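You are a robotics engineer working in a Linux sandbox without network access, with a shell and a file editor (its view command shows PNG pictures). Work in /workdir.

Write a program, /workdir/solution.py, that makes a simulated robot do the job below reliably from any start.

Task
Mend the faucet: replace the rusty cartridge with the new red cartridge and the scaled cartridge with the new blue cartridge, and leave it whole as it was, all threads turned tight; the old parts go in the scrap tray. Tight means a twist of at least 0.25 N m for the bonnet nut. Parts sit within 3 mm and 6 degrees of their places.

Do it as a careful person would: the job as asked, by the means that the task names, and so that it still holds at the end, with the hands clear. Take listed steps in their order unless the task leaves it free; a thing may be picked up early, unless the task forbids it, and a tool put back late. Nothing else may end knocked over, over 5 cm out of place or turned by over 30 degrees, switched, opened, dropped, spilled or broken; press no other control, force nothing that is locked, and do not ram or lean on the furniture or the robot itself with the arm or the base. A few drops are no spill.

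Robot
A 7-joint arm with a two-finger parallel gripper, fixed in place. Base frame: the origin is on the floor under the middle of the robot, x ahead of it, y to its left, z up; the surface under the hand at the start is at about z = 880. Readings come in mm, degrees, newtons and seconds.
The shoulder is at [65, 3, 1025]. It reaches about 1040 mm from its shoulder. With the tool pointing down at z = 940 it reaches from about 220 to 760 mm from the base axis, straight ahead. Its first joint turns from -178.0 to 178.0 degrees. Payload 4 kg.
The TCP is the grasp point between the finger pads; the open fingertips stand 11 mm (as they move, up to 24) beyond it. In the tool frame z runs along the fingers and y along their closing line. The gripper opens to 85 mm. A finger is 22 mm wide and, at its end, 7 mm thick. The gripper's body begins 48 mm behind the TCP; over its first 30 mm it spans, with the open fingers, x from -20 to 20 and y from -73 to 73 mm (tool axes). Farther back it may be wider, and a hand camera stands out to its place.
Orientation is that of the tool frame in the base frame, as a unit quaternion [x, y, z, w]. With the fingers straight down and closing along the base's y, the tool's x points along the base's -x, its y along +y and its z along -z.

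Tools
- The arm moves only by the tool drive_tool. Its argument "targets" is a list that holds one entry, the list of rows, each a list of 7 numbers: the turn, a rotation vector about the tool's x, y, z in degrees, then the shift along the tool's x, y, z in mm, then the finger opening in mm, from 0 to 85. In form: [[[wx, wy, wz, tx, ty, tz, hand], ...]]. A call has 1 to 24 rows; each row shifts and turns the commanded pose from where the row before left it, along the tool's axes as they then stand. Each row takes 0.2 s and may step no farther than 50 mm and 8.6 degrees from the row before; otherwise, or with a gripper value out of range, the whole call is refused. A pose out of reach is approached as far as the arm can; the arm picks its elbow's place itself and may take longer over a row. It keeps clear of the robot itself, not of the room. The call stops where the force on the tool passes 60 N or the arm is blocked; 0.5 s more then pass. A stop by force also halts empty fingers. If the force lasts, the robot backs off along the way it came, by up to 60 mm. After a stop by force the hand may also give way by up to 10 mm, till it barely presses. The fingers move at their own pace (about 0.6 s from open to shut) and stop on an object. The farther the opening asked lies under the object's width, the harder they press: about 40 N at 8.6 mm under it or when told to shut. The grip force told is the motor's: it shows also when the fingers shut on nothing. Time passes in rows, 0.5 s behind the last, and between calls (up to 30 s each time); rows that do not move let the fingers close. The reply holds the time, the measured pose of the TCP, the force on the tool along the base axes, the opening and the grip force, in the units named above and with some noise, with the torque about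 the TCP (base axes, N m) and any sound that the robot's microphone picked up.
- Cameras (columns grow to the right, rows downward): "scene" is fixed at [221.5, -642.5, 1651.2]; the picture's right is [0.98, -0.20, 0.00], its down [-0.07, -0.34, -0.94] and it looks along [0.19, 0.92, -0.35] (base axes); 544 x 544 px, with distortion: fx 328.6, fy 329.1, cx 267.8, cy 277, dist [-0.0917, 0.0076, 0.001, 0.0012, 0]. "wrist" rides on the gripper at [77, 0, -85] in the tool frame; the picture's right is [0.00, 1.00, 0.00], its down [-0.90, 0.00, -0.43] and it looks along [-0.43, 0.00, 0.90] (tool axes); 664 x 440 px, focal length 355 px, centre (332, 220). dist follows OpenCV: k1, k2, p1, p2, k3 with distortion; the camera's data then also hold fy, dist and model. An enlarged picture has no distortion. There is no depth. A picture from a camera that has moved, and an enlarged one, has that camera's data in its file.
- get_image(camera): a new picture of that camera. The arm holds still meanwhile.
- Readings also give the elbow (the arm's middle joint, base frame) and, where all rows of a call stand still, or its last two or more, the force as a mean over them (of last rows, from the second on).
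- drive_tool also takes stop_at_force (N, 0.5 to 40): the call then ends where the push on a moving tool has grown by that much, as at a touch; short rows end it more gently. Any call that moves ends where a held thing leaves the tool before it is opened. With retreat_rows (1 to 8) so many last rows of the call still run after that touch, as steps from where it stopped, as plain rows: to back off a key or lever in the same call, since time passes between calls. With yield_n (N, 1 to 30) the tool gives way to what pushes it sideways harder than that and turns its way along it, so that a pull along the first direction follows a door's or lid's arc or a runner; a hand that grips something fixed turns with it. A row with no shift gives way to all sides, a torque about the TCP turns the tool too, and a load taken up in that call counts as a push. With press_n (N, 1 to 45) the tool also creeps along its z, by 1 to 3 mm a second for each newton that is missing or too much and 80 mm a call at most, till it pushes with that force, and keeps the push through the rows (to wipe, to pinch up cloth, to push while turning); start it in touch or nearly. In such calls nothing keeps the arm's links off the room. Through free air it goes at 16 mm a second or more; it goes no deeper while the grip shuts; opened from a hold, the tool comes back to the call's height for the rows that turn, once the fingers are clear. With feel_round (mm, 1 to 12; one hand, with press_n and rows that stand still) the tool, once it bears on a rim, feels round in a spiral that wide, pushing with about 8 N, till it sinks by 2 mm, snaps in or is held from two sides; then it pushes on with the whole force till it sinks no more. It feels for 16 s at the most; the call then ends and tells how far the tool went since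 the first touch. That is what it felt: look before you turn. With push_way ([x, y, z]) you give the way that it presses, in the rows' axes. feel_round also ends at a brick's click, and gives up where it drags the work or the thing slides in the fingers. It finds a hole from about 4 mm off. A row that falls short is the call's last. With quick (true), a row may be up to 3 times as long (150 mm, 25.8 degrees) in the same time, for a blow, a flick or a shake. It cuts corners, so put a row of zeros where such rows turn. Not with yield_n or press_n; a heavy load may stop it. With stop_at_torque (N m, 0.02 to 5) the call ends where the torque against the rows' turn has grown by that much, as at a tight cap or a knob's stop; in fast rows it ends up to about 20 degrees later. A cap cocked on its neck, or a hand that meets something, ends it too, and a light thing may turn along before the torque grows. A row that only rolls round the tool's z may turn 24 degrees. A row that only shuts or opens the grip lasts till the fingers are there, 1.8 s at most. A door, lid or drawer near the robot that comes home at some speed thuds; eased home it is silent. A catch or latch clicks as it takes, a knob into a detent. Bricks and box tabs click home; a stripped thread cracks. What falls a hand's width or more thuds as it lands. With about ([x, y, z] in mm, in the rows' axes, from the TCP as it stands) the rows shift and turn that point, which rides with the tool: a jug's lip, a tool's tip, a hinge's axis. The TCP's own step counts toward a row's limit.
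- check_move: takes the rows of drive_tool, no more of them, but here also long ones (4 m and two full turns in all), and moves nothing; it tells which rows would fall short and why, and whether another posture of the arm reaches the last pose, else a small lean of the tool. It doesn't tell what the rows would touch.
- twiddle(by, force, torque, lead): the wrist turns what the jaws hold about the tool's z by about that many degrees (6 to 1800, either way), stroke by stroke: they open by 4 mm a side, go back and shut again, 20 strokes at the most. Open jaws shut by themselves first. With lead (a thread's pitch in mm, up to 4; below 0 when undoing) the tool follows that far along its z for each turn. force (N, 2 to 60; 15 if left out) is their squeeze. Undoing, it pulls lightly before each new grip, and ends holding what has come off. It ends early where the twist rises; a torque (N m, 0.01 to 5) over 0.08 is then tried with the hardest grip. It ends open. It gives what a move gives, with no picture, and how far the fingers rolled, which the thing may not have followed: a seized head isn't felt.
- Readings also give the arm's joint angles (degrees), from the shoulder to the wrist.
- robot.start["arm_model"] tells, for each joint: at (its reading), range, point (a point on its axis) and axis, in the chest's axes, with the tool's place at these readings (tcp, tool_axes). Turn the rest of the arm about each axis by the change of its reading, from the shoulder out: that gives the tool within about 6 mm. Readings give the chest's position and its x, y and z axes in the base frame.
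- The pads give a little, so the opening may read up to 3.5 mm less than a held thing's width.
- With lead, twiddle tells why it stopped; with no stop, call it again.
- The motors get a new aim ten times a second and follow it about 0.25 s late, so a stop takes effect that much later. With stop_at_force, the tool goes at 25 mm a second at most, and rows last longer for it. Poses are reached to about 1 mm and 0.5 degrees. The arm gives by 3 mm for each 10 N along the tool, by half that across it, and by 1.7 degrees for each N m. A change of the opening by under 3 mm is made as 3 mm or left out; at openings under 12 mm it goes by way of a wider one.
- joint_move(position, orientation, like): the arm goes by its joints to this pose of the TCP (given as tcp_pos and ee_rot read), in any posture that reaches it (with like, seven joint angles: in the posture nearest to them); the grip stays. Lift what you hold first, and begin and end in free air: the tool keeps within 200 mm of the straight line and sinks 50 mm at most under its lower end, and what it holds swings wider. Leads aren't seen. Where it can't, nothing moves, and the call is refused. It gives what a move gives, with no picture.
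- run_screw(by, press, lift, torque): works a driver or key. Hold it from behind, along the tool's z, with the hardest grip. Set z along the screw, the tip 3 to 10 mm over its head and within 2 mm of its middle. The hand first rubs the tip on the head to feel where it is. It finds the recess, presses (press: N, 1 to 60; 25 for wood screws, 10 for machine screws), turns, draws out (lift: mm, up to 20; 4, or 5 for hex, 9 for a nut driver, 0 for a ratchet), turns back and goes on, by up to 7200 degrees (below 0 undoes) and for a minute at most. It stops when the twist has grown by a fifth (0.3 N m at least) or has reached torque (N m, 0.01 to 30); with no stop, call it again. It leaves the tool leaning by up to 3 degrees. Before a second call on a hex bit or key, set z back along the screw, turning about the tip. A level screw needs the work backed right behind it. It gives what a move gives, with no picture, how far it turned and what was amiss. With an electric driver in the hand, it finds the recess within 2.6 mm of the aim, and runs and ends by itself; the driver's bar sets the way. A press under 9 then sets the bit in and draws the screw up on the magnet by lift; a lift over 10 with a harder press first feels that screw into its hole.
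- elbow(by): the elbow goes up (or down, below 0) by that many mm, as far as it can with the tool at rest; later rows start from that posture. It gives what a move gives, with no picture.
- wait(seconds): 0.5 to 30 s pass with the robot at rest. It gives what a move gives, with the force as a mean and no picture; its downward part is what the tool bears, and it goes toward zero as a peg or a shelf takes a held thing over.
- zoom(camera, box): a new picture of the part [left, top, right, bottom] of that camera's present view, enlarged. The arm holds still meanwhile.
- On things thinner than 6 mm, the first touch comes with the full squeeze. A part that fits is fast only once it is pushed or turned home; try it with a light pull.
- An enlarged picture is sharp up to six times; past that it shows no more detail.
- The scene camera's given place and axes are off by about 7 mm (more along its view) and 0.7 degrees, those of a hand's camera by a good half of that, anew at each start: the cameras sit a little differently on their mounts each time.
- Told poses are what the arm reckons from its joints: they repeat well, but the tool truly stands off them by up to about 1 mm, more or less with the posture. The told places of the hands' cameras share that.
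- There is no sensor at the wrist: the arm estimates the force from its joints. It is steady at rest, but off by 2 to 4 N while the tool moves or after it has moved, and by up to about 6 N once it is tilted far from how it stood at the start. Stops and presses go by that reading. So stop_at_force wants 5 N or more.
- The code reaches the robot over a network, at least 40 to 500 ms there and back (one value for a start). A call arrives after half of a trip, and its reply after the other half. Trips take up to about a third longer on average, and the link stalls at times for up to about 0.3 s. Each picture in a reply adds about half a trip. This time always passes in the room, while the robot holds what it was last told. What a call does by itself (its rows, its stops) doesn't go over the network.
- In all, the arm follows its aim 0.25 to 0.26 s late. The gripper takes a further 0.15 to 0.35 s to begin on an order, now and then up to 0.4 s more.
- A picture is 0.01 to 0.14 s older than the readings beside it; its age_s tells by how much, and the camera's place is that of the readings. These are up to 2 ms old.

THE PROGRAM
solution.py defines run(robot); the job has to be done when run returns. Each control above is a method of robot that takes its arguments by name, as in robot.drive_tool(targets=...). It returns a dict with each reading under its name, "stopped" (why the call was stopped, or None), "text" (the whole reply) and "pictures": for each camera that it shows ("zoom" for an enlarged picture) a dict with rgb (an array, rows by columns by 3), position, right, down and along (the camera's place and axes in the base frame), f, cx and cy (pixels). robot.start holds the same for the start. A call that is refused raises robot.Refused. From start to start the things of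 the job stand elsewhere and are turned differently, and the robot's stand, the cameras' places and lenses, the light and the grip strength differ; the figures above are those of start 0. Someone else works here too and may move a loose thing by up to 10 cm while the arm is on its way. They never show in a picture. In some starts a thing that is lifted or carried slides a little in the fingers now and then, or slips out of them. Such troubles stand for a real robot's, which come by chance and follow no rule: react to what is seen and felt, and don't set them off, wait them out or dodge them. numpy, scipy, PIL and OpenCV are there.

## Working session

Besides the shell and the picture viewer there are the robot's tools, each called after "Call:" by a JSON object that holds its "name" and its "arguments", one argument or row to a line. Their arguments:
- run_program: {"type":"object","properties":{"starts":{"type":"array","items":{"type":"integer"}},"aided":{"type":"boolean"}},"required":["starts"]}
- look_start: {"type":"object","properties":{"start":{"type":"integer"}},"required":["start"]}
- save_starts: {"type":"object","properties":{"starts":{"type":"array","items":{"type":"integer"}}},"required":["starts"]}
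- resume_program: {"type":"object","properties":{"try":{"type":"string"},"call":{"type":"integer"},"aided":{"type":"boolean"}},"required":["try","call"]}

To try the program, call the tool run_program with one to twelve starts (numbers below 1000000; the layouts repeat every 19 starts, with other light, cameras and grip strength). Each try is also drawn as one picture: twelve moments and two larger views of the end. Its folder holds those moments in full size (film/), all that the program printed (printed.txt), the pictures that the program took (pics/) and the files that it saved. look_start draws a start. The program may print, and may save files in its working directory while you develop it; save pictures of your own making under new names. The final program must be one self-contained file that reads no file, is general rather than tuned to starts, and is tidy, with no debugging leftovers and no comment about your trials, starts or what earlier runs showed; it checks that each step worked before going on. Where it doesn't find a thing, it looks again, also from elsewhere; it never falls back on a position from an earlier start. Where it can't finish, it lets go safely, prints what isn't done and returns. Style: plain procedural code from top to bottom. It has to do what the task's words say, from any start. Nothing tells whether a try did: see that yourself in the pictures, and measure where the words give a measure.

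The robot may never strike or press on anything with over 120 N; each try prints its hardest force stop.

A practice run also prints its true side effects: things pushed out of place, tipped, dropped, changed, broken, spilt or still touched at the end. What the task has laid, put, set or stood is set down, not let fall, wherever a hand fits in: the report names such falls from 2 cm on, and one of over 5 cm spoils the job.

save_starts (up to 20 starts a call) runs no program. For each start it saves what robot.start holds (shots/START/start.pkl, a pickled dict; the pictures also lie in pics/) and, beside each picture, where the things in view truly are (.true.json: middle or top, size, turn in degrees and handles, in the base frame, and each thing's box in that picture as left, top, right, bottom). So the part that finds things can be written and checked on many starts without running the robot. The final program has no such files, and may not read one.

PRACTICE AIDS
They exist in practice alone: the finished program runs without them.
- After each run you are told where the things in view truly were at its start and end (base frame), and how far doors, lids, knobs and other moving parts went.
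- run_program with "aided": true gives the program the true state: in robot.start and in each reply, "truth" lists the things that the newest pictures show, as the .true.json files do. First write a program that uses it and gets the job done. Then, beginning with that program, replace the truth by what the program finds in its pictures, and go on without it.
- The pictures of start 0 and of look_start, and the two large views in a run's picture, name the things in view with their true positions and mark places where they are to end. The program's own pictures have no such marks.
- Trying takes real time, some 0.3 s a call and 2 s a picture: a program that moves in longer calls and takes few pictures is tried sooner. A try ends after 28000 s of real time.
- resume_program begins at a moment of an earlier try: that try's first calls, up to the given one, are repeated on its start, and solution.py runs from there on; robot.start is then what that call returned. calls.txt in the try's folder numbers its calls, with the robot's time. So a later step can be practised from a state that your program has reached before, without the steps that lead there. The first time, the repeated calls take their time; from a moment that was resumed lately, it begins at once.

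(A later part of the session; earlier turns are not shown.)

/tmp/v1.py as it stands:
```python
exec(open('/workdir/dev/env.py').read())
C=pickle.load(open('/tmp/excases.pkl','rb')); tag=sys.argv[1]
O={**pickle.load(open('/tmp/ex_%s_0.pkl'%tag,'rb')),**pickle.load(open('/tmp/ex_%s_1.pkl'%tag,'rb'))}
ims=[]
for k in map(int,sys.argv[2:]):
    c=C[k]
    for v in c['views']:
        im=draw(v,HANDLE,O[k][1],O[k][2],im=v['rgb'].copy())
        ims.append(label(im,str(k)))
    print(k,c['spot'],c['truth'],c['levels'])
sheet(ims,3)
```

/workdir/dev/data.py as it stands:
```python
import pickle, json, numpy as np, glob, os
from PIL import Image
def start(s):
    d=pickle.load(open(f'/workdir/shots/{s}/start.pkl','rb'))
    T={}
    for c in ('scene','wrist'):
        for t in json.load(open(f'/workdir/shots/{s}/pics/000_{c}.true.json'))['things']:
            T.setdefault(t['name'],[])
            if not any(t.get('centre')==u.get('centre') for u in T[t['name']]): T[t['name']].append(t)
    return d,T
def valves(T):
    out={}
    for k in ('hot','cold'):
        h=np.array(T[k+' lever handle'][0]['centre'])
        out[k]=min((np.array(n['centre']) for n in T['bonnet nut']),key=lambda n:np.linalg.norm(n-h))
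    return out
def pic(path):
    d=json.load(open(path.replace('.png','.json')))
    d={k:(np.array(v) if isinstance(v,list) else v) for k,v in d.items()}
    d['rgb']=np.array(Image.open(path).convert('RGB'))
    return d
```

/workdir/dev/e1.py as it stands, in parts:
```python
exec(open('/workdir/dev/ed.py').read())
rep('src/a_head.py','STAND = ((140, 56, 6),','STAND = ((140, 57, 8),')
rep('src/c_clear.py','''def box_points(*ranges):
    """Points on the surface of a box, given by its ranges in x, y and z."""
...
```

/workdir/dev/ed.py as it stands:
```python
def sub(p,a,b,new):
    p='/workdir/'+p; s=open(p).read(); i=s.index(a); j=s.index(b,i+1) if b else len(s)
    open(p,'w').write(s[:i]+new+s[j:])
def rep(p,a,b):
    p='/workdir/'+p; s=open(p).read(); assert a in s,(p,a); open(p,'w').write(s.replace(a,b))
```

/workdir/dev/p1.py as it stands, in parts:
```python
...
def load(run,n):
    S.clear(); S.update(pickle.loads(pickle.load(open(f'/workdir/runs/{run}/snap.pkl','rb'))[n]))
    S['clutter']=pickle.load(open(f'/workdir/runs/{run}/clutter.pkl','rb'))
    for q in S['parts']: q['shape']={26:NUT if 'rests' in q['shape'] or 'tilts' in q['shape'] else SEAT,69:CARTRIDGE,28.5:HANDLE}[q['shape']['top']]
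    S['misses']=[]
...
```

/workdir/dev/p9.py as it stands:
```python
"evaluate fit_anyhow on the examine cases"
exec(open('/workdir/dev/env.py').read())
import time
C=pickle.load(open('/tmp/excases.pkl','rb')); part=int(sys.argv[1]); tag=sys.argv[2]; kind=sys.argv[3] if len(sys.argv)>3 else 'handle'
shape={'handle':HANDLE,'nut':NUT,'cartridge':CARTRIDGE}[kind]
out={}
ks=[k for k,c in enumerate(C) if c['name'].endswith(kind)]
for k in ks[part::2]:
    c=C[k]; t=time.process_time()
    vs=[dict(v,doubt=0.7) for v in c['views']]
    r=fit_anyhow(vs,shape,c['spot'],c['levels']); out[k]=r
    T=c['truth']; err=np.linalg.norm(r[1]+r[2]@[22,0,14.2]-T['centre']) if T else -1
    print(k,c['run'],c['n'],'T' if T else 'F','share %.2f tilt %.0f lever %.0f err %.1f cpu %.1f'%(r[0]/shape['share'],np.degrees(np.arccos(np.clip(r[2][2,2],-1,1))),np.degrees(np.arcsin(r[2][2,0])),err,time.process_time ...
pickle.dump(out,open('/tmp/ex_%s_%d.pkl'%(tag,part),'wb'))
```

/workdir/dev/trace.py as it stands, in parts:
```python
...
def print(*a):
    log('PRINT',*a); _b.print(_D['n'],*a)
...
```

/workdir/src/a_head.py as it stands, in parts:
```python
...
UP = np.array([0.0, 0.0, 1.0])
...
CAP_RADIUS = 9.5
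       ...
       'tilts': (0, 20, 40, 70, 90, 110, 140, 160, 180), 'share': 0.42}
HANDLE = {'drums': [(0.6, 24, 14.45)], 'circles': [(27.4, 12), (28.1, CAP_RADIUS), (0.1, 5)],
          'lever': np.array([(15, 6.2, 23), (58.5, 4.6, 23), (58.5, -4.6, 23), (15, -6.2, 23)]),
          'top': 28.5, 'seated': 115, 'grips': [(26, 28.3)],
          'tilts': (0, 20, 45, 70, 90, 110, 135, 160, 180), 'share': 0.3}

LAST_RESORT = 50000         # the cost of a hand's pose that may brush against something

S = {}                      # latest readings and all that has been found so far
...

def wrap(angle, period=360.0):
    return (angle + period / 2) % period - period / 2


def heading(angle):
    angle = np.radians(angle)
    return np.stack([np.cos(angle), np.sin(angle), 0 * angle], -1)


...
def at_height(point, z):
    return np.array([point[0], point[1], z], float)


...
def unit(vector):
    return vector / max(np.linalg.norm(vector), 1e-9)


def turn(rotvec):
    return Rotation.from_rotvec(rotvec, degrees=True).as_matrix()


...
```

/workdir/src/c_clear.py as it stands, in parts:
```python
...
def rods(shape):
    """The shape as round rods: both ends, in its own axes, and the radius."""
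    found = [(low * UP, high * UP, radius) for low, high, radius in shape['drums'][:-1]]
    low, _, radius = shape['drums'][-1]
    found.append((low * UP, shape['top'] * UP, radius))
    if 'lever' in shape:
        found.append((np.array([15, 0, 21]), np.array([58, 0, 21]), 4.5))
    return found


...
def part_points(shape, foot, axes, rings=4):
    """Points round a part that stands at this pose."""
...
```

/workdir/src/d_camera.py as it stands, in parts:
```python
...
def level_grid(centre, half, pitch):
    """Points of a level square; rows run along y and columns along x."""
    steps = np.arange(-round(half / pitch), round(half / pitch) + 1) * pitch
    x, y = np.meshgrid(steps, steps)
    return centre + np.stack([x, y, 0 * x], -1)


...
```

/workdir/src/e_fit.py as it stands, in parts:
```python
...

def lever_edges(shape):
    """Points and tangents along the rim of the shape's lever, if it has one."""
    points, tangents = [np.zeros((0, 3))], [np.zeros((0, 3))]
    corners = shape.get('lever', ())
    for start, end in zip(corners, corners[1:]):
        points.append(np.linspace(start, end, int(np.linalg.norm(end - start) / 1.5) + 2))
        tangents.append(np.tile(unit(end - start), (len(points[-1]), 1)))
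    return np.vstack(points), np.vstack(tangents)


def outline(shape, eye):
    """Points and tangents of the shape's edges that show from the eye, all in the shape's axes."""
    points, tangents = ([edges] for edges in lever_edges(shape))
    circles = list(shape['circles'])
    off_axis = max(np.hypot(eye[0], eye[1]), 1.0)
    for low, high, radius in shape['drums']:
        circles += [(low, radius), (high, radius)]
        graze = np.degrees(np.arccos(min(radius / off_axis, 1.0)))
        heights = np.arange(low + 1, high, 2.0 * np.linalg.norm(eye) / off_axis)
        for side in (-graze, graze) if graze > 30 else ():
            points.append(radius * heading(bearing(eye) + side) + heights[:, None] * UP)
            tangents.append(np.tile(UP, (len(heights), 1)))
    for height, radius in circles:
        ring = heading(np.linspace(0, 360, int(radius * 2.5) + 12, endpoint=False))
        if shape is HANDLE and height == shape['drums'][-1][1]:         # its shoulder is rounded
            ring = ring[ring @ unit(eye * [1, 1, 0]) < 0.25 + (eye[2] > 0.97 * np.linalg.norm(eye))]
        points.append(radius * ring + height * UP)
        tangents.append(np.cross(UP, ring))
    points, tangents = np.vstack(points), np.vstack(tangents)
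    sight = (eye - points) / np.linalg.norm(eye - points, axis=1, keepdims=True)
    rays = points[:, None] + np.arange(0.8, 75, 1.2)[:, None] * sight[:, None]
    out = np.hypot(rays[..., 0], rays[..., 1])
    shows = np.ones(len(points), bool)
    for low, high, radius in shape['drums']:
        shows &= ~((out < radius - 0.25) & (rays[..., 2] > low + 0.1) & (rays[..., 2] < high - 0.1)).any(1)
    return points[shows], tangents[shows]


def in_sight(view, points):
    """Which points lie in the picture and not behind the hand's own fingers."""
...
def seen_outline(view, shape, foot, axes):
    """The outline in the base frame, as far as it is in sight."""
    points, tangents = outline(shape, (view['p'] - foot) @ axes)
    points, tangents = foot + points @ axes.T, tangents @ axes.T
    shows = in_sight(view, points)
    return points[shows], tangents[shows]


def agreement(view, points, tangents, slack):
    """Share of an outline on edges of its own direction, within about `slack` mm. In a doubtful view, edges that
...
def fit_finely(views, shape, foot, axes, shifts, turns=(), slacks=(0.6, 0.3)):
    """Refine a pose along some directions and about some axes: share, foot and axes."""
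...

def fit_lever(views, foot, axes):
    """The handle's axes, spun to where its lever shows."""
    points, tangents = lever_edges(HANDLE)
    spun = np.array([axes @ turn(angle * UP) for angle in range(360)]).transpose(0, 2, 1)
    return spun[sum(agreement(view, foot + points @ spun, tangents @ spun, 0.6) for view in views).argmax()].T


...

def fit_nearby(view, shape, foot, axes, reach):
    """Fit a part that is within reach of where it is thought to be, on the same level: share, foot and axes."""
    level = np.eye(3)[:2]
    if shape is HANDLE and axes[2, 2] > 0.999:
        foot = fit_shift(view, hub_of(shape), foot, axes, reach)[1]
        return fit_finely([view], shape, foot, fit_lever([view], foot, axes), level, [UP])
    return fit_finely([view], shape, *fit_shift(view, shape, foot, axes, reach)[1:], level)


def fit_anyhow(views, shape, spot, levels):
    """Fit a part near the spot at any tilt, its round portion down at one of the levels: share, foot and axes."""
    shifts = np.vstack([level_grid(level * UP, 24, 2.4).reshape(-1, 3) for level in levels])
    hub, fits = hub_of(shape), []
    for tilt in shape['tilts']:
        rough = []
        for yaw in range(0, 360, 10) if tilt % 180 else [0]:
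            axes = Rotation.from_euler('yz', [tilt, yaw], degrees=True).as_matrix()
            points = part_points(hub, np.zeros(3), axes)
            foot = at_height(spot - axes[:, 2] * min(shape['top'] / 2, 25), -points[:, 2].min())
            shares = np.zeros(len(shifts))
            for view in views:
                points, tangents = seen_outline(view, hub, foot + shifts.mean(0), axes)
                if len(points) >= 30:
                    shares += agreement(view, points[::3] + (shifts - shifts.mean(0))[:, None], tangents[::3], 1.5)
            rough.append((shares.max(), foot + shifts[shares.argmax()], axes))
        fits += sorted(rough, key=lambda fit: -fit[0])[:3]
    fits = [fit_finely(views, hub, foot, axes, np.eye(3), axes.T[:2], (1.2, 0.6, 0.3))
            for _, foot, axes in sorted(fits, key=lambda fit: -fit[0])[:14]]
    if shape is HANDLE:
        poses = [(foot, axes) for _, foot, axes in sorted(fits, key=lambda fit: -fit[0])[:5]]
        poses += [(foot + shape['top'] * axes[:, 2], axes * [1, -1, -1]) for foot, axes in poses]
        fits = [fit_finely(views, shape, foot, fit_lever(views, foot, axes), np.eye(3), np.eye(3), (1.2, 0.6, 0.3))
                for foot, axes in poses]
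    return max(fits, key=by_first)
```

View /workdir/v/z.png

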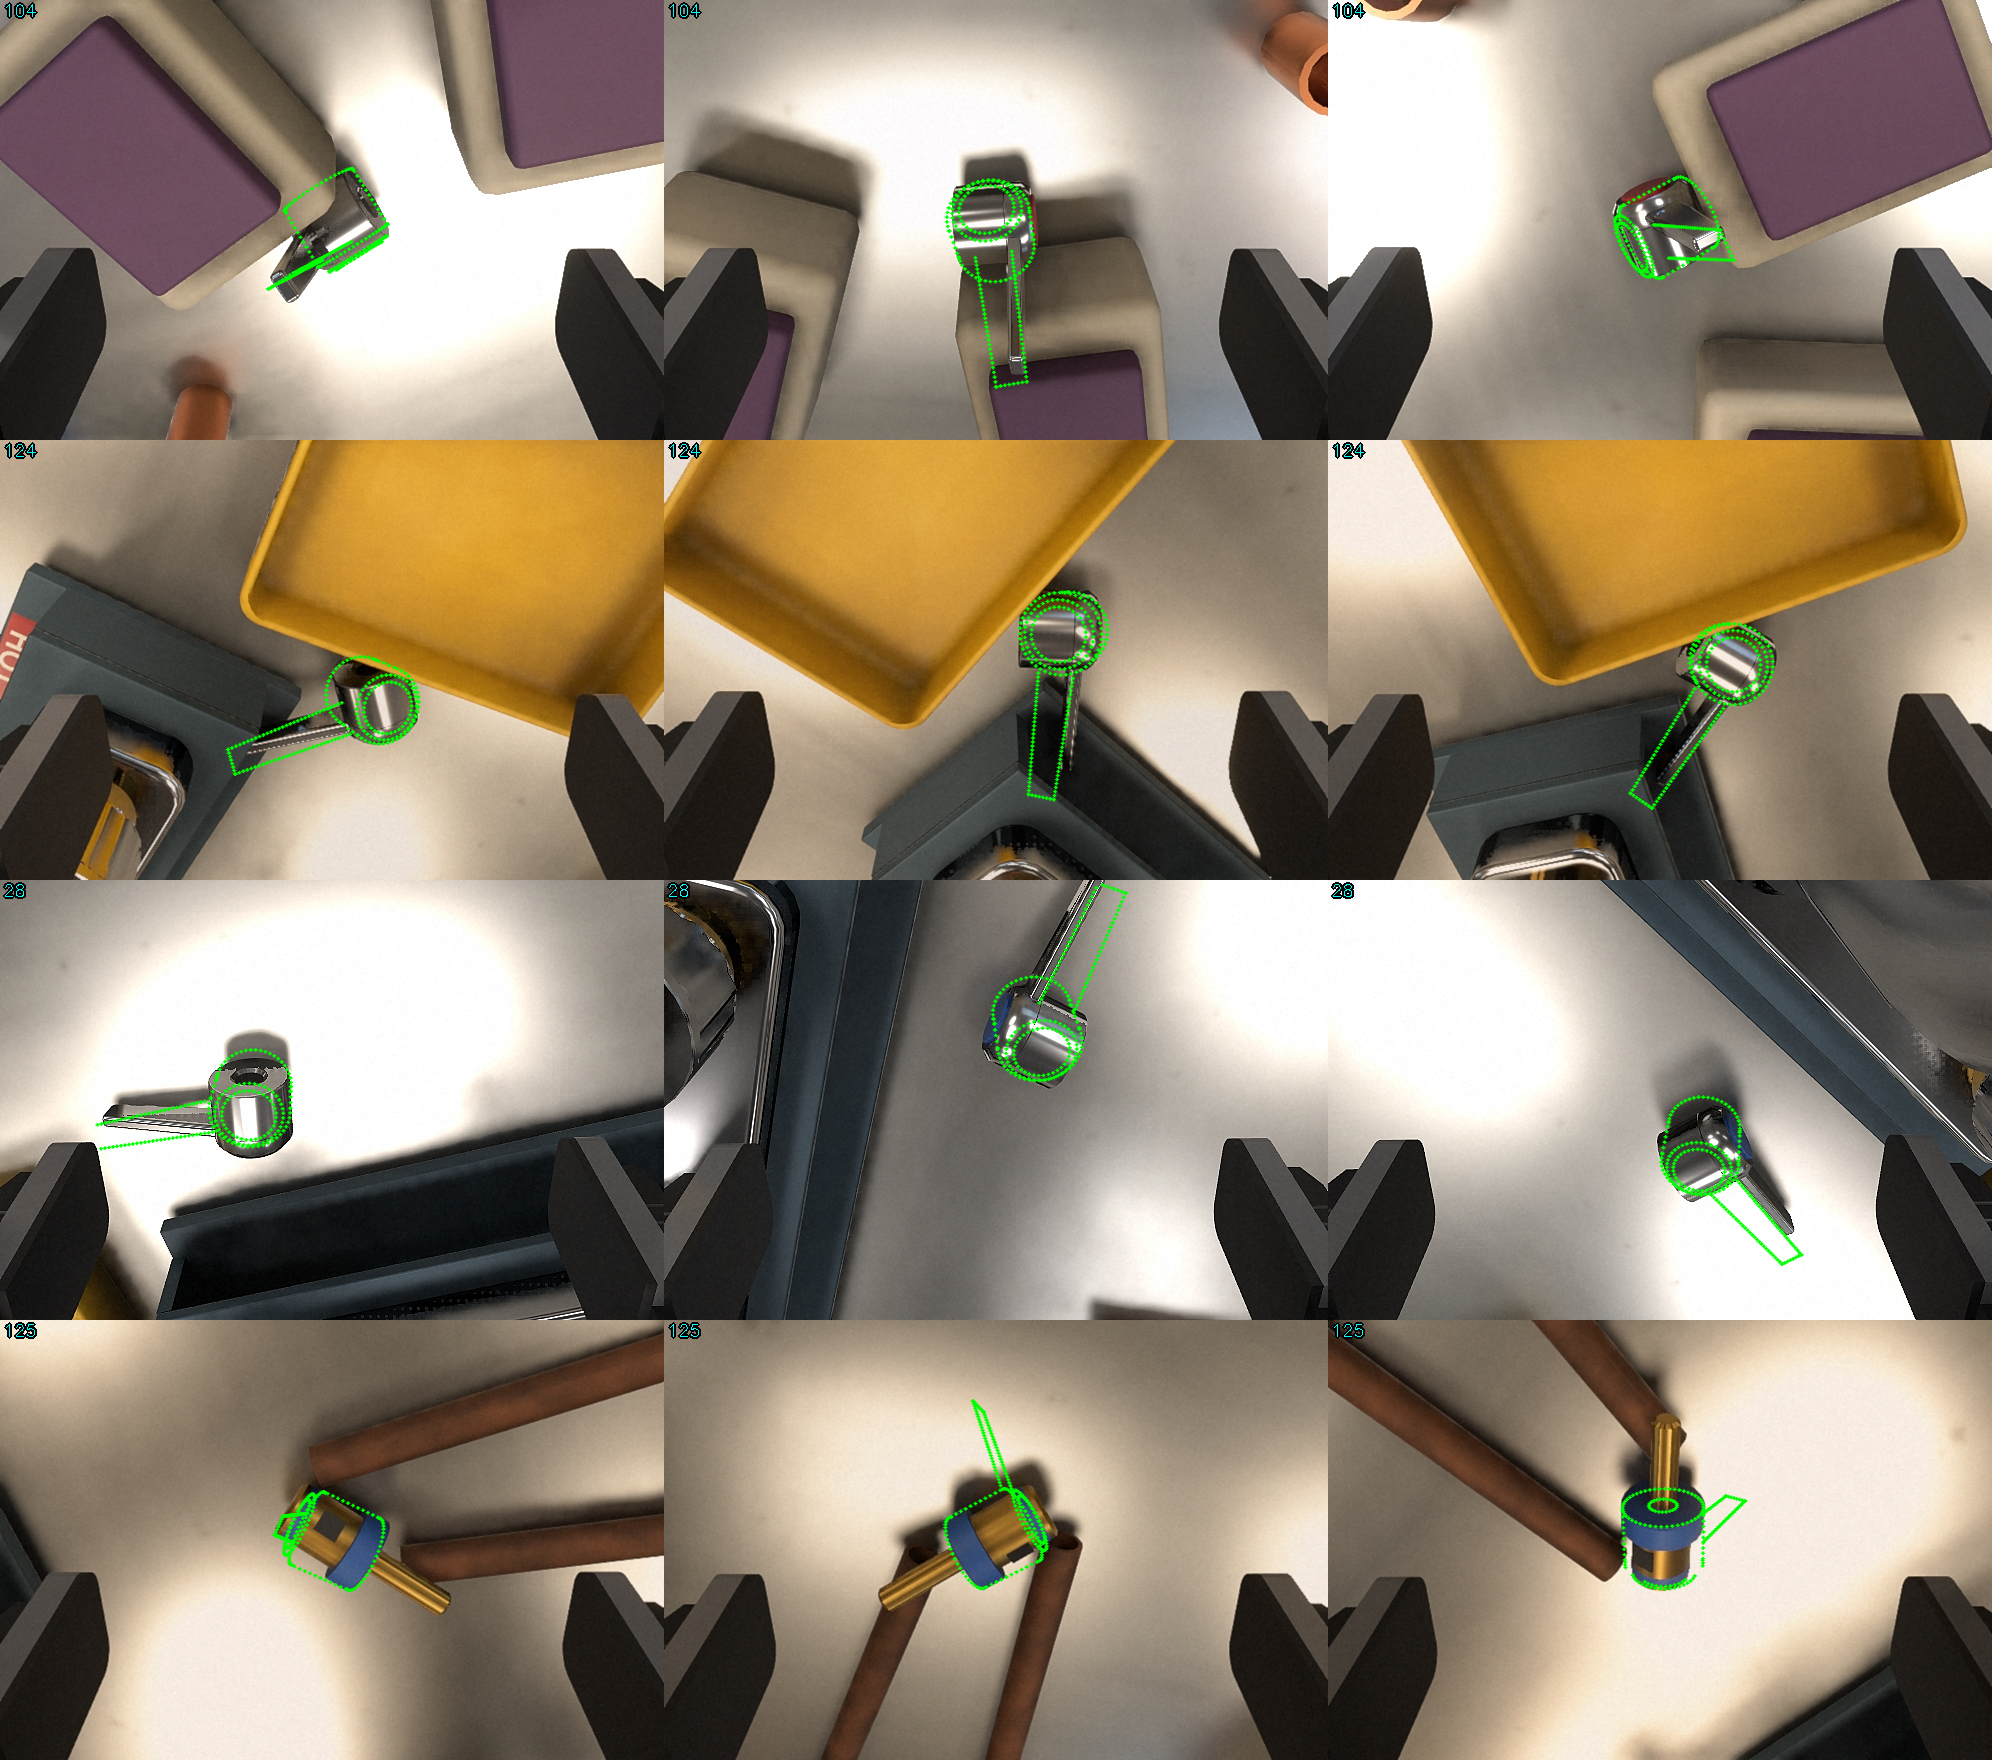

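```bash
cd /workdir; cp -r src old/src_061; cat > /tmp/q1.py <<'EOF'
exec(open('/workdir/dev/env.py').read())
C=pickle.load(open('/tmp/excases.pkl','rb'))
O={**pickle.load(open('/tmp/ex_base_0.pkl','rb')),**pickle.load(open('/tmp/ex_base_1.pkl','rb'))}
good=[k for k in O if C[k]['truth'] and O[k][0]/0.3>1.08]
def edges(view,foot,axes,kind,*a):
    eye=(view['p']-foot)@axes
    if kind=='ring':
        z,r=a; ring=heading(np.arange(0,360,6.)); ring=ring[ring@unit(eye*[1,1,0])>0.15] if z<24.9 and z>1 else ring
        if z>=24.9 and eye[2]<60: ring=ring[ring@unit(eye*[1,1,0])>0.15]
        if z<=1 and eye[2]>-30:
            ring=ring[ring@unit(eye*[1,1,0])>0.15] if r>12 else ring[:0]
        P,T=r*ring+z*UP,np.cross(UP,ring)
    else:
        z,w0,w1,near=a; s=np.sign(eye[1])*near
        if abs(eye[1])<60 : return None
        if near<0 and (eye[2]>21)!=(z>21): return None
        P=np.linspace([16,s*w0,z],[57,s*w1,z],28); T=np.tile(unit(P[-1]-P[0]),(28,1))
    if len(P)<5: return None
    P,T=foot+P@axes.T,T@axes.T; ok=in_sight(view,P)
    return agreement(view,P[ok],T[ok],0.3) if ok.sum()>5 else None
for name,sel in (('lying',lambda a:abs(a[2,2])<0.3),('flipped',lambda a:a[2,2]<-0.9),('up',lambda a:a[2,2]>0.9)):
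  ks=[k for k in good if sel(O[k][2])]
  def m(*a):
    r=[edges(v,O[k][1],O[k][2],*a) for k in ks for v in C[k]['views']]; r=[x for x in r if x is not None]
    return np.mean(r) if r else np.nan
  print(name,len(ks))
  print(' ring14.45',' '.join('%g:%.2f'%(z,m('ring',z,14.45)) for z in (0,0.6,1.2,17,17.5,18,18.5,19,19.5,20,22,23,23.5,24,24.5)))
  for r in (9.5,11,12,13): print(' ring',r,' '.join('%g:%.2f'%(z,m('ring',z,r)) for z in (25,26,26.5,27,27.5,28,28.5)))
  print(' bore',' '.join('%g:%.2f'%(r,m('ring',0.1,r)) for r in (4,4.5,5,5.5,6,7,13,13.5,14)))
  for near in (1,-1): print(' lever',near,' '.join('%g:%.2f'%(z,m('lever',z,6.2,4.6,near)) for z in np.arange(17,25.1,0.5)))
EOF
python3 /tmp/q1.py
```

```text
lying 28
 ring14.45 0:0.39 0.6:0.65 1.2:0.39 17:-0.10 17.5:-0.00 18:0.11 18.5:0.15 19:0.15 19.5:0.10 20:0.06 22:0.04 23:0.07 23.5:0.11 24:0.17 24.5:0.21
 ring 9.5 25:0.12 26:0.18 26.5:0.24 27:0.33 27.5:0.43 28:0.54 28.5:0.62
 ring 11 25:0.11 26:0.24 26.5:0.28 27:0.36 27.5:0.54 28:0.59 28.5:0.44
 ring 12 25:0.15 26:0.22 26.5:0.31 27:0.53 27.5:0.62 28:0.41 28.5:0.21
 ring 13 25:0.19 26:0.34 26.5:0.43 27:0.40 27.5:0.27 28:0.17 28.5:0.14
 bore 4:0.03 4.5:0.04 5:0.10 5.5:0.21 6:0.37 7:0.42 13:0.42 13.5:0.54 14:0.56
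 lever 1 17:0.18 17.5:0.24 18:0.40 18.5:0.59 19:0.68 19.5:0.62 20:0.58 20.5:0.51 21:0.43 21.5:0.42 22:0.52 22.5:0.68 23:0.74 23.5:0.60 24:0.46 24.5:0.33 25:0.23
 lever -1 17:0.15 17.5:0.17 18:0.28 18.5:0.41 19:0.46 19.5:0.44 20:0.35 20.5:0.31 21:0.30 21.5:0.32 22:0.27 22.5:0.47 23:0.68 23.5:0.50 24:0.22 24.5:0.16 25:0.22
flipped 12
 ring14.45 0:0.59 0.6:0.65 1.2:0.59 17:0.20 17.5:0.25 18:0.30 18.5:0.32 19:0.33 19.5:0.33 20:0.32 22:0.31 23:0.38 23.5:0.45 24:0.51 24.5:0.54
 ring 9.5 25:0.01 26:0.04 26.5:0.08 27:0.11 27.5:0.15 28:0.18 28.5:0.21
 ring 11 25:0.19 26:0.24 26.5:0.25 27:0.26 27.5:0.25 28:0.24 28.5:0.23
 ring 12 25:0.26 26:0.23 26.5:0.22 27:0.21 27.5:0.21 28:0.23 28.5:0.28
 ring 13 25:0.21 26:0.25 26.5:0.31 27:0.38 27.5:0.42 28:0.44 28.5:0.42
 bore 4:0.16 4.5:0.17 5:0.11 5.5:0.18 6:0.45 7:0.22 13:0.11 13.5:0.33 14:0.57
 lever 1 17:0.38 17.5:0.43 18:0.50 18.5:0.58 19:0.63 19.5:0.63 20:0.57 20.5:0.53 21:0.52 21.5:0.56 22:0.61 22.5:0.65 23:0.63 23.5:0.54 24:0.45 24.5:0.38 25:0.36
 lever -1 17:0.26 17.5:0.35 18:0.42 18.5:0.46 19:0.49 19.5:0.51 20:0.52 20.5:0.51 21:0.48 21.5:nan 22:nan 22.5:nan 23:nan 23.5:nan 24:nan 24.5:nan 25:nan
up 4
 ring14.45 0:0.51 0.6:0.61 1.2:0.61 17:0.28 17.5:0.34 18:0.36 18.5:0.37 19:0.37 19.5:0.37 20:0.36 22:0.36 23:0.46 23.5:0.52 24:0.54 24.5:0.52
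 ring 9.5 25:0.18 26:0.31 26.5:0.47 27:0.67 27.5:0.84 28:0.88 28.5:0.80
 ring 11 25:0.53 26:0.48 26.5:0.31 27:0.16 27.5:0.12 28:0.17 28.5:0.26
 ring 12 25:0.36 26:0.44 26.5:0.58 27:0.70 27.5:0.76 28:0.71 28.5:0.59
 ring 13 25:0.38 26:0.43 26.5:0.43 27:0.39 27.5:0.35 28:0.34 28.5:0.36
 bore 4:nan 4.5:nan 5:nan 5.5:nan 6:nan 7:nan 13:0.08 13.5:0.31 14:0.61
 lever 1 17:0.17 17.5:0.29 18:0.47 18.5:0.67 19:0.77 19.5:0.72 20:0.57 20.5:0.42 21:0.36 21.5:0.41 22:0.53 22.5:0.64 23:0.72 23.5:0.74 24:0.74 24.5:0.71 25:0.68
 lever -1 17:nan 17.5:nan 18:nan 18.5:nan 19:nan 19.5:nan 20:nan 20.5:nan 21:nan 21.5:0.62 22:0.71 22.5:0.72 23:0.71 23.5:0.68 24:0.60 24.5:0.43 25:0.21
```

```bash
cd /workdir; cat > /tmp/e.py <<'EOF'
exec(open('/workdir/dev/ed.py').read())
sub('src/a_head.py',"HANDLE = {","\nLAST_RESORT","""HANDLE = {'drums': [(0.6, 24, 14.45)], 'circles': [(27.4, 12), (28.1, CAP_RADIUS), (0.1, 6.3)],
          'top': 28.5, 'seated': 115, 'grips': [(26, 28.3)], 'rounded': 24,
          'tilts': (0, 20, 45, 70, 90, 110, 135, 160, 180), 'share': 0.36}
LEVER_RIM = np.array([(15, 6.2, 0), (58.5, 4.6, 0), (58.5, -4.6, 0), (15, -6.2, 0)])
LEVER_FACES = (19, 23)      # heights over the handle's foot
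""")
rep('src/c_clear.py',"if 'lever' in shape:","if shape is HANDLE:")
sub('src/e_fit.py',"def lever_edges","def outline",'''def lever_edges(eye):
    """Points and tangents along the edges of a handle's lever that show from the eye, all in the handle's axes."""
    points, tangents = [], []
    for height, (start, end) in product(LEVER_FACES, zip(LEVER_RIM, LEVER_RIM[1:])):
        towards = eye - start - np.mean(LEVER_FACES) * UP
        if towards[2] * (height - np.mean(LEVER_FACES)) > 0 or unit(towards) @ np.cross(UP, unit(end - start)) > 0.2:
            points.append(np.linspace(start, end, int(np.linalg.norm(end - start) / 1.5) + 2) + height * UP)
            tangents.append(np.tile(unit(end - start), (len(points[-1]), 1)))
    return np.vstack(points), np.vstack(tangents)


''')
rep('src/e_fit.py',"    points, tangents = ([edges] for edges in lever_edges(shape))\n","    points, tangents = ([edges] for edges in lever_edges(eye)) if shape is HANDLE else ([], [])\n")
rep('src/e_fit.py',"        if shape is HANDLE and height == shape['drums'][-1][1]:         # its shoulder is rounded\n","        if height == shape.get('rounded'):\n")
sub('src/e_fit.py',"def fit_lever","def fit_nearby",'''def fit_lever(view, foot):
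    """An upright handle's axes, spun to where its lever shows."""
    points, tangents = lever_edges(200 * UP)
    spun = np.array([turn(angle * UP).T for angle in range(360)])
    return spun[agreement(view, foot + points @ spun, tangents @ spun, 0.6).argmax()].T


def hub_of(shape):
    """The round portion of a shape: only the handle itself is taken to have a lever."""
    return dict(shape)


''')
rep('src/e_fit.py',"fit_lever([view], foot, axes), level","fit_lever(view, foot), level")
sub('src/e_fit.py',"def fit_anyhow",None,'''def lever_poses(views, middle):
    """Feet and axes for a handle round this middle of its hub: at each roll about its lever, where that shows best."""
    pointing = [(yaw, pitch) for pitch in range(-88, 89, 4) for yaw in np.arange(0, 360, 4 / np.cos(np.radians(pitch)))]
    points, tangents = (edges[::4] for edges in lever_edges(np.array([0, 200, 200])))
    half, poses = HANDLE['top'] / 2 * UP, []
    for spin in range(0, 360, 20):
        turns = Rotation.from_euler('ZYX', [(*angles, spin) for angles in pointing], degrees=True).inv().as_matrix()
        axes = turns[sum(agreement(view, middle + (points - half) @ turns, tangents @ turns, 1.2) for view in views).argmax()].T
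        poses.append((middle - axes @ half, axes))
    return poses


def fit_anyhow(views, shape, spot, levels):
    """Fits of a part near the spot at any tilt, its round portion down at one of the levels: share, foot and axes."""
    shifts = np.vstack([level_grid(level * UP, 24, 2.4).reshape(-1, 3) for level in levels])
    hub, fits = hub_of(shape), []
    for tilt in shape['tilts']:
        rough = []
        for yaw in range(0, 360, 10) if tilt % 180 else [0]:
            axes = Rotation.from_euler('yz', [tilt, yaw], degrees=True).as_matrix()
            points = part_points(hub, np.zeros(3), axes)
            foot = at_height(spot - axes[:, 2] * min(shape['top'] / 2, 25), -points[:, 2].min())
            shares = np.zeros(len(shifts))
            for view in views:
                points, tangents = seen_outline(view, hub, foot + shifts.mean(0), axes)
                if len(points) >= 30:
                    shares += agreement(view, points[::3] + (shifts - shifts.mean(0))[:, None], tangents[::3], 1.5)
            rough.append((shares.max(), foot + shifts[shares.argmax()], axes))
        fits += best_first(rough)[:3]
    fits = best_first([fit_finely(views, hub, foot, axes, np.eye(3), axes.T[:2], (1.2, 0.6, 0.3))
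                       for _, foot, axes in best_first(fits)[:14]])
    if shape is HANDLE:
        middles = [foot + shape['top'] / 2 * axes[:, 2] for _, foot, axes in fits[:8]]
        middles = [middle for k, middle in enumerate(middles) if all(np.linalg.norm(middle - other) > 4 for other in middles[:k])]
        fits = [fit_finely(views, shape, *pose, np.eye(3), np.eye(3), (1.2,))
                for middle in middles[:2] for pose in lever_poses(views, middle)]
        fits = [fit_finely(views, shape, foot, axes, np.eye(3), np.eye(3)) for _, foot, axes in best_first(fits)[:12]]
    return best_first(fits)


''')
rep('src/a_head.py',"def wrap(",'''def best_first(entries):
    return sorted(entries, key=by_first, reverse=True)


def wrap(''')
rep('dev/p9.py',"r=fit_anyhow(vs,shape,c['spot'],c['levels']); out[k]=r","rs=fit_anyhow(vs,shape,c['spot'],c['levels']); r=out[k]=rs[0]; out['all',k]=rs")
rep('dev/p9.py',"r[0]/shape['share']","r[0]")
EOF
python3 /tmp/e.py; export OMP_NUM_THREADS=1 OPENBLAS_NUM_THREADS=1
(timeout 570 python3 dev/p9.py 0 a > /tmp/b0.txt 2>&1 &  timeout 570 python3 dev/p9.py 1 a > /tmp/b1.txt 2>&1; wait); cat /tmp/b0.txt /tmp/b1.txt | sort -n
```

```text
5 060_start1400 648 T share 0.57 tilt 0 lever -0 err 0.6 cpu 9.3
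12 060_start1402 743 F share 0.11 tilt 71 lever -28 err -1.0 cpu 29.1
13 060_start1402 750 F share 0.10 tilt 88 lever -49 err -1.0 cpu 9.4
14 060_start1402 760 F share 0.13 tilt 66 lever -38 err -1.0 cpu 9.1
15 060_start1402 769 F share 0.24 tilt 116 lever 60 err -1.0 cpu 9.9
16 060_start1402 783 F share 0.21 tilt 17 lever 3 err -1.0 cpu 9.4
17 060_start1402 818 F share 0.12 tilt 72 lever -42 err -1.0 cpu 9.2
18 060_start1402 885 F share 0.16 tilt 82 lever -50 err -1.0 cpu 9.5
22 060_start1403 681 T share 0.52 tilt 179 lever -1 err 1.0 cpu 9.4
23 060_start1403 704 T share 0.51 tilt 179 lever -0 err 0.7 cpu 6.6
24 060_start1403 728 T share 0.50 tilt 179 lever -1 err 1.5 cpu 7.5
25 060_start1403 751 T share 0.48 tilt 179 lever -1 err 1.4 cpu 8.8
26 060_start1403 793 T share 0.37 tilt 90 lever -10 err 0.8 cpu 6.4
27 060_start1403 834 T share 0.38 tilt 90 lever -10 err 0.7 cpu 7.1
28 060_start1403 864 T share 0.35 tilt 89 lever -11 err 0.7 cpu 9.2
29 060_start1403 887 T share 0.38 tilt 89 lever -11 err 0.8 cpu 7.4
30 060_start1403 915 T share 0.35 tilt 89 lever -10 err 1.2 cpu 7.0
31 060_start1403 937 T share 0.38 tilt 91 lever -10 err 1.2 cpu 7.3
32 060_start1403 962 T share 0.38 tilt 89 lever -10 err 0.8 cpu 9.6
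33 060_start1403 989 T share 0.40 tilt 90 lever -10 err 1.5 cpu 7.3
34 060_start1403 1017 T share 0.38 tilt 90 lever -10 err 1.3 cpu 7.5
35 060_start1403 1054 T share 0.39 tilt 90 lever -10 err 0.9 cpu 7.1
36 060_start1409 403 T share 0.34 tilt 89 lever 44 err 1.2 cpu 7.0
37 060_start1409 435 T share 0.36 tilt 89 lever -10 err 0.9 cpu 6.9
38 060_start1409 470 T share 0.35 tilt 89 lever -9 err 0.8 cpu 7.1
39 060_start1409 509 T share 0.35 tilt 89 lever -10 err 0.8 cpu 7.0
40 060_start1409 559 T share 0.53 tilt 1 lever -1 err 0.4 cpu 9.5
41 060_start1409 704 T share 0.45 tilt 179 lever -1 err 1.1 cpu 7.1
42 060_start1409 730 T share 0.43 tilt 179 lever -1 err 0.9 cpu 6.8
43 060_start1409 754 T share 0.45 tilt 179 lever -1 err 1.2 cpu 7.7
44 060_start1409 791 T share 0.32 tilt 89 lever -9 err 0.9 cpu 6.7
49 060_start1409 1348 T share 0.35 tilt 89 lever -11 err 0.8 cpu 9.0
50 060_start1409 1383 T share 0.35 tilt 90 lever -9 err 1.1 cpu 7.7
51 060_start1409 1458 T share 0.49 tilt 179 lever -1 err 1.2 cpu 7.2
52 060_start1409 1472 T share 0.50 tilt 179 lever -1 err 1.3 cpu 9.7
53 061_start1 175 F share 0.11 tilt 67 lever -66 err -1.0 cpu 26.7
54 061_start1 182 F share 0.10 tilt 56 lever 48 err -1.0 cpu 8.7
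55 061_start1 189 F share 0.09 tilt 80 lever -40 err -1.0 cpu 8.8
56 061_start1 280 F share 0.07 tilt 75 lever -13 err -1.0 cpu 8.4
75 061_start10 175 T share 0.33 tilt 91 lever -14 err 1.9 cpu 6.9
76 061_start10 208 T share 0.39 tilt 91 lever -10 err 0.6 cpu 6.9
77 061_start10 282 T share 0.37 tilt 88 lever -50 err 22.3 cpu 12.0
78 061_start10 317 T share 0.37 tilt 89 lever -10 err 1.1 cpu 6.8
79 061_start10 363 T share 0.48 tilt 179 lever -1 err 0.9 cpu 8.4
80 061_start10 397 T share 0.37 tilt 90 lever -9 err 0.6 cpu 7.3
81 061_start10 437 T share 0.35 tilt 89 lever -10 err 1.4 cpu 6.6
82 061_start10 504 T share 0.42 tilt 90 lever -10 err 0.9 cpu 9.1
83 061_start10 568 T share 0.53 tilt 1 lever -1 err 0.3 cpu 8.9
84 061_start10 613 T share 0.39 tilt 90 lever -13 err 1.3 cpu 6.6
85 061_start10 645 T share 0.39 tilt 90 lever -10 err 1.2 cpu 6.8
86 061_start10 723 T share 0.40 tilt 91 lever -11 err 1.0 cpu 6.7
102 061_start4 175 F share 0.13 tilt 96 lever -63 err -1.0 cpu 27.4
103 061_start4 182 T share 0.28 tilt 87 lever 71 err 0.9 cpu 7.0
104 061_start4 202 T share 0.30 tilt 87 lever 72 err 0.7 cpu 9.1
119 061_start7 171 F share 0.18 tilt 12 lever 8 err -1.0 cpu 8.6
120 061_start7 179 T share 0.48 tilt 180 lever -0 err 1.4 cpu 8.8
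121 061_start7 214 T share 0.43 tilt 180 lever -0 err 1.2 cpu 7.2
122 061_start7 247 T share 0.36 tilt 90 lever -10 err 0.6 cpu 6.9
123 061_start7 333 T share 0.54 tilt 0 lever 0 err 0.8 cpu 9.3
124 061_start7 381 T share 0.25 tilt 91 lever 7 err 1.5 cpu 9.4
125 061_start7 389 F share 0.16 tilt 13 lever 12 err -1.0 cpu 8.9
126 061_start7 397 F share 0.14 tilt 61 lever -55 err -1.0 cpu 8.8
127 061_start7 406 F share 0.17 tilt 30 lever -21 err -1.0 cpu 8.8
128 061_start7 414 F share 0.17 tilt 94 lever -36 err -1.0 cpu 8.6
129 061_start7 422 F share 0.13 tilt 73 lever 52 err -1.0 cpu 27.9
130 061_start7 430 F share 0.15 tilt 108 lever -56 err -1.0 cpu 16.1
131 061_start7 438 F share 0.12 tilt 116 lever 11 err -1.0 cpu 12.1
132 061_start7 452 T share 0.32 tilt 88 lever 3 err 0.3 cpu 9.2
```

```bash
cd /workdir; python3 /tmp/v1.py a 77 15 16 119; python3 - <<'EOF'
import pickle,numpy as np
O={**pickle.load(open('/tmp/ex_a_0.pkl','rb')),**pickle.load(open('/tmp/ex_a_1.pkl','rb'))}
for k in (77,124,103,104,28,44):
    print(k,' '.join('%.2f/%.0f/%.0f'%(s,np.degrees(np.arccos(a[2,2])),np.degrees(np.arcsin(a[2,0]))) for s,f,a in O['all',k]))
EOF
```

```text
77 [ 538.62 -289.43  897.65] {'name': 'cold lever handle', 'centre': [525.0, -277.0, 899.0], 'size': [73.0, 29.0, 28.0], 'yaw': 101.0, 'tilt': 90, 'foot_top_z': [877.0, 920.0]} [879.65 883.65 887.65]
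15 [744.95 100.14 897.95] None [np.float64(883.9499999999998)]
16 [723.59 107.46 893.  ] None [np.float64(883.9499999999998)]
119 [339.5  100.18 897.9 ] None [np.float64(879.9000000000001)]
77 0.37/88/-50 0.36/90/10 0.34/89/12 0.34/90/12 0.23/82/-48 0.21/9/7 0.21/21/19 0.21/9/7 0.21/10/9 0.20/18/18 0.20/7/7 0.20/7/7
124 0.25/91/7 0.24/88/2 0.22/30/20 0.22/32/18 0.22/30/30 0.21/29/27 0.20/23/22 0.20/31/29 0.17/44/-39 0.16/142/4 0.15/143/11 0.14/51/-49
103 0.28/87/71 0.24/86/-74 0.16/72/72 0.16/106/73 0.15/127/-2 0.15/125/-3 0.14/154/3 0.14/18/-8 0.13/80/-35 0.13/173/4 0.13/150/-3 0.11/151/-4
104 0.30/87/72 0.30/87/72 0.30/87/72 0.30/87/72 0.30/87/72 0.30/87/72 0.23/88/-62 0.16/105/-64 0.16/74/74 0.16/69/69 0.13/114/-60 0.12/94/74
28 0.35/89/-11 0.35/89/-11 0.35/89/-11 0.35/89/-11 0.35/89/-11 0.32/88/-18 0.31/89/-18 0.22/8/4 0.20/16/-11 0.20/16/-11 0.19/21/-10 0.17/162/12
44 0.32/89/-9 0.32/89/-9 0.32/89/-9 0.22/156/-8 0.22/170/-9 0.22/23/-20 0.22/22/-20 0.22/153/-9 0.21/24/-20 0.21/170/-10 0.21/160/-9 0.20/17/-17
```

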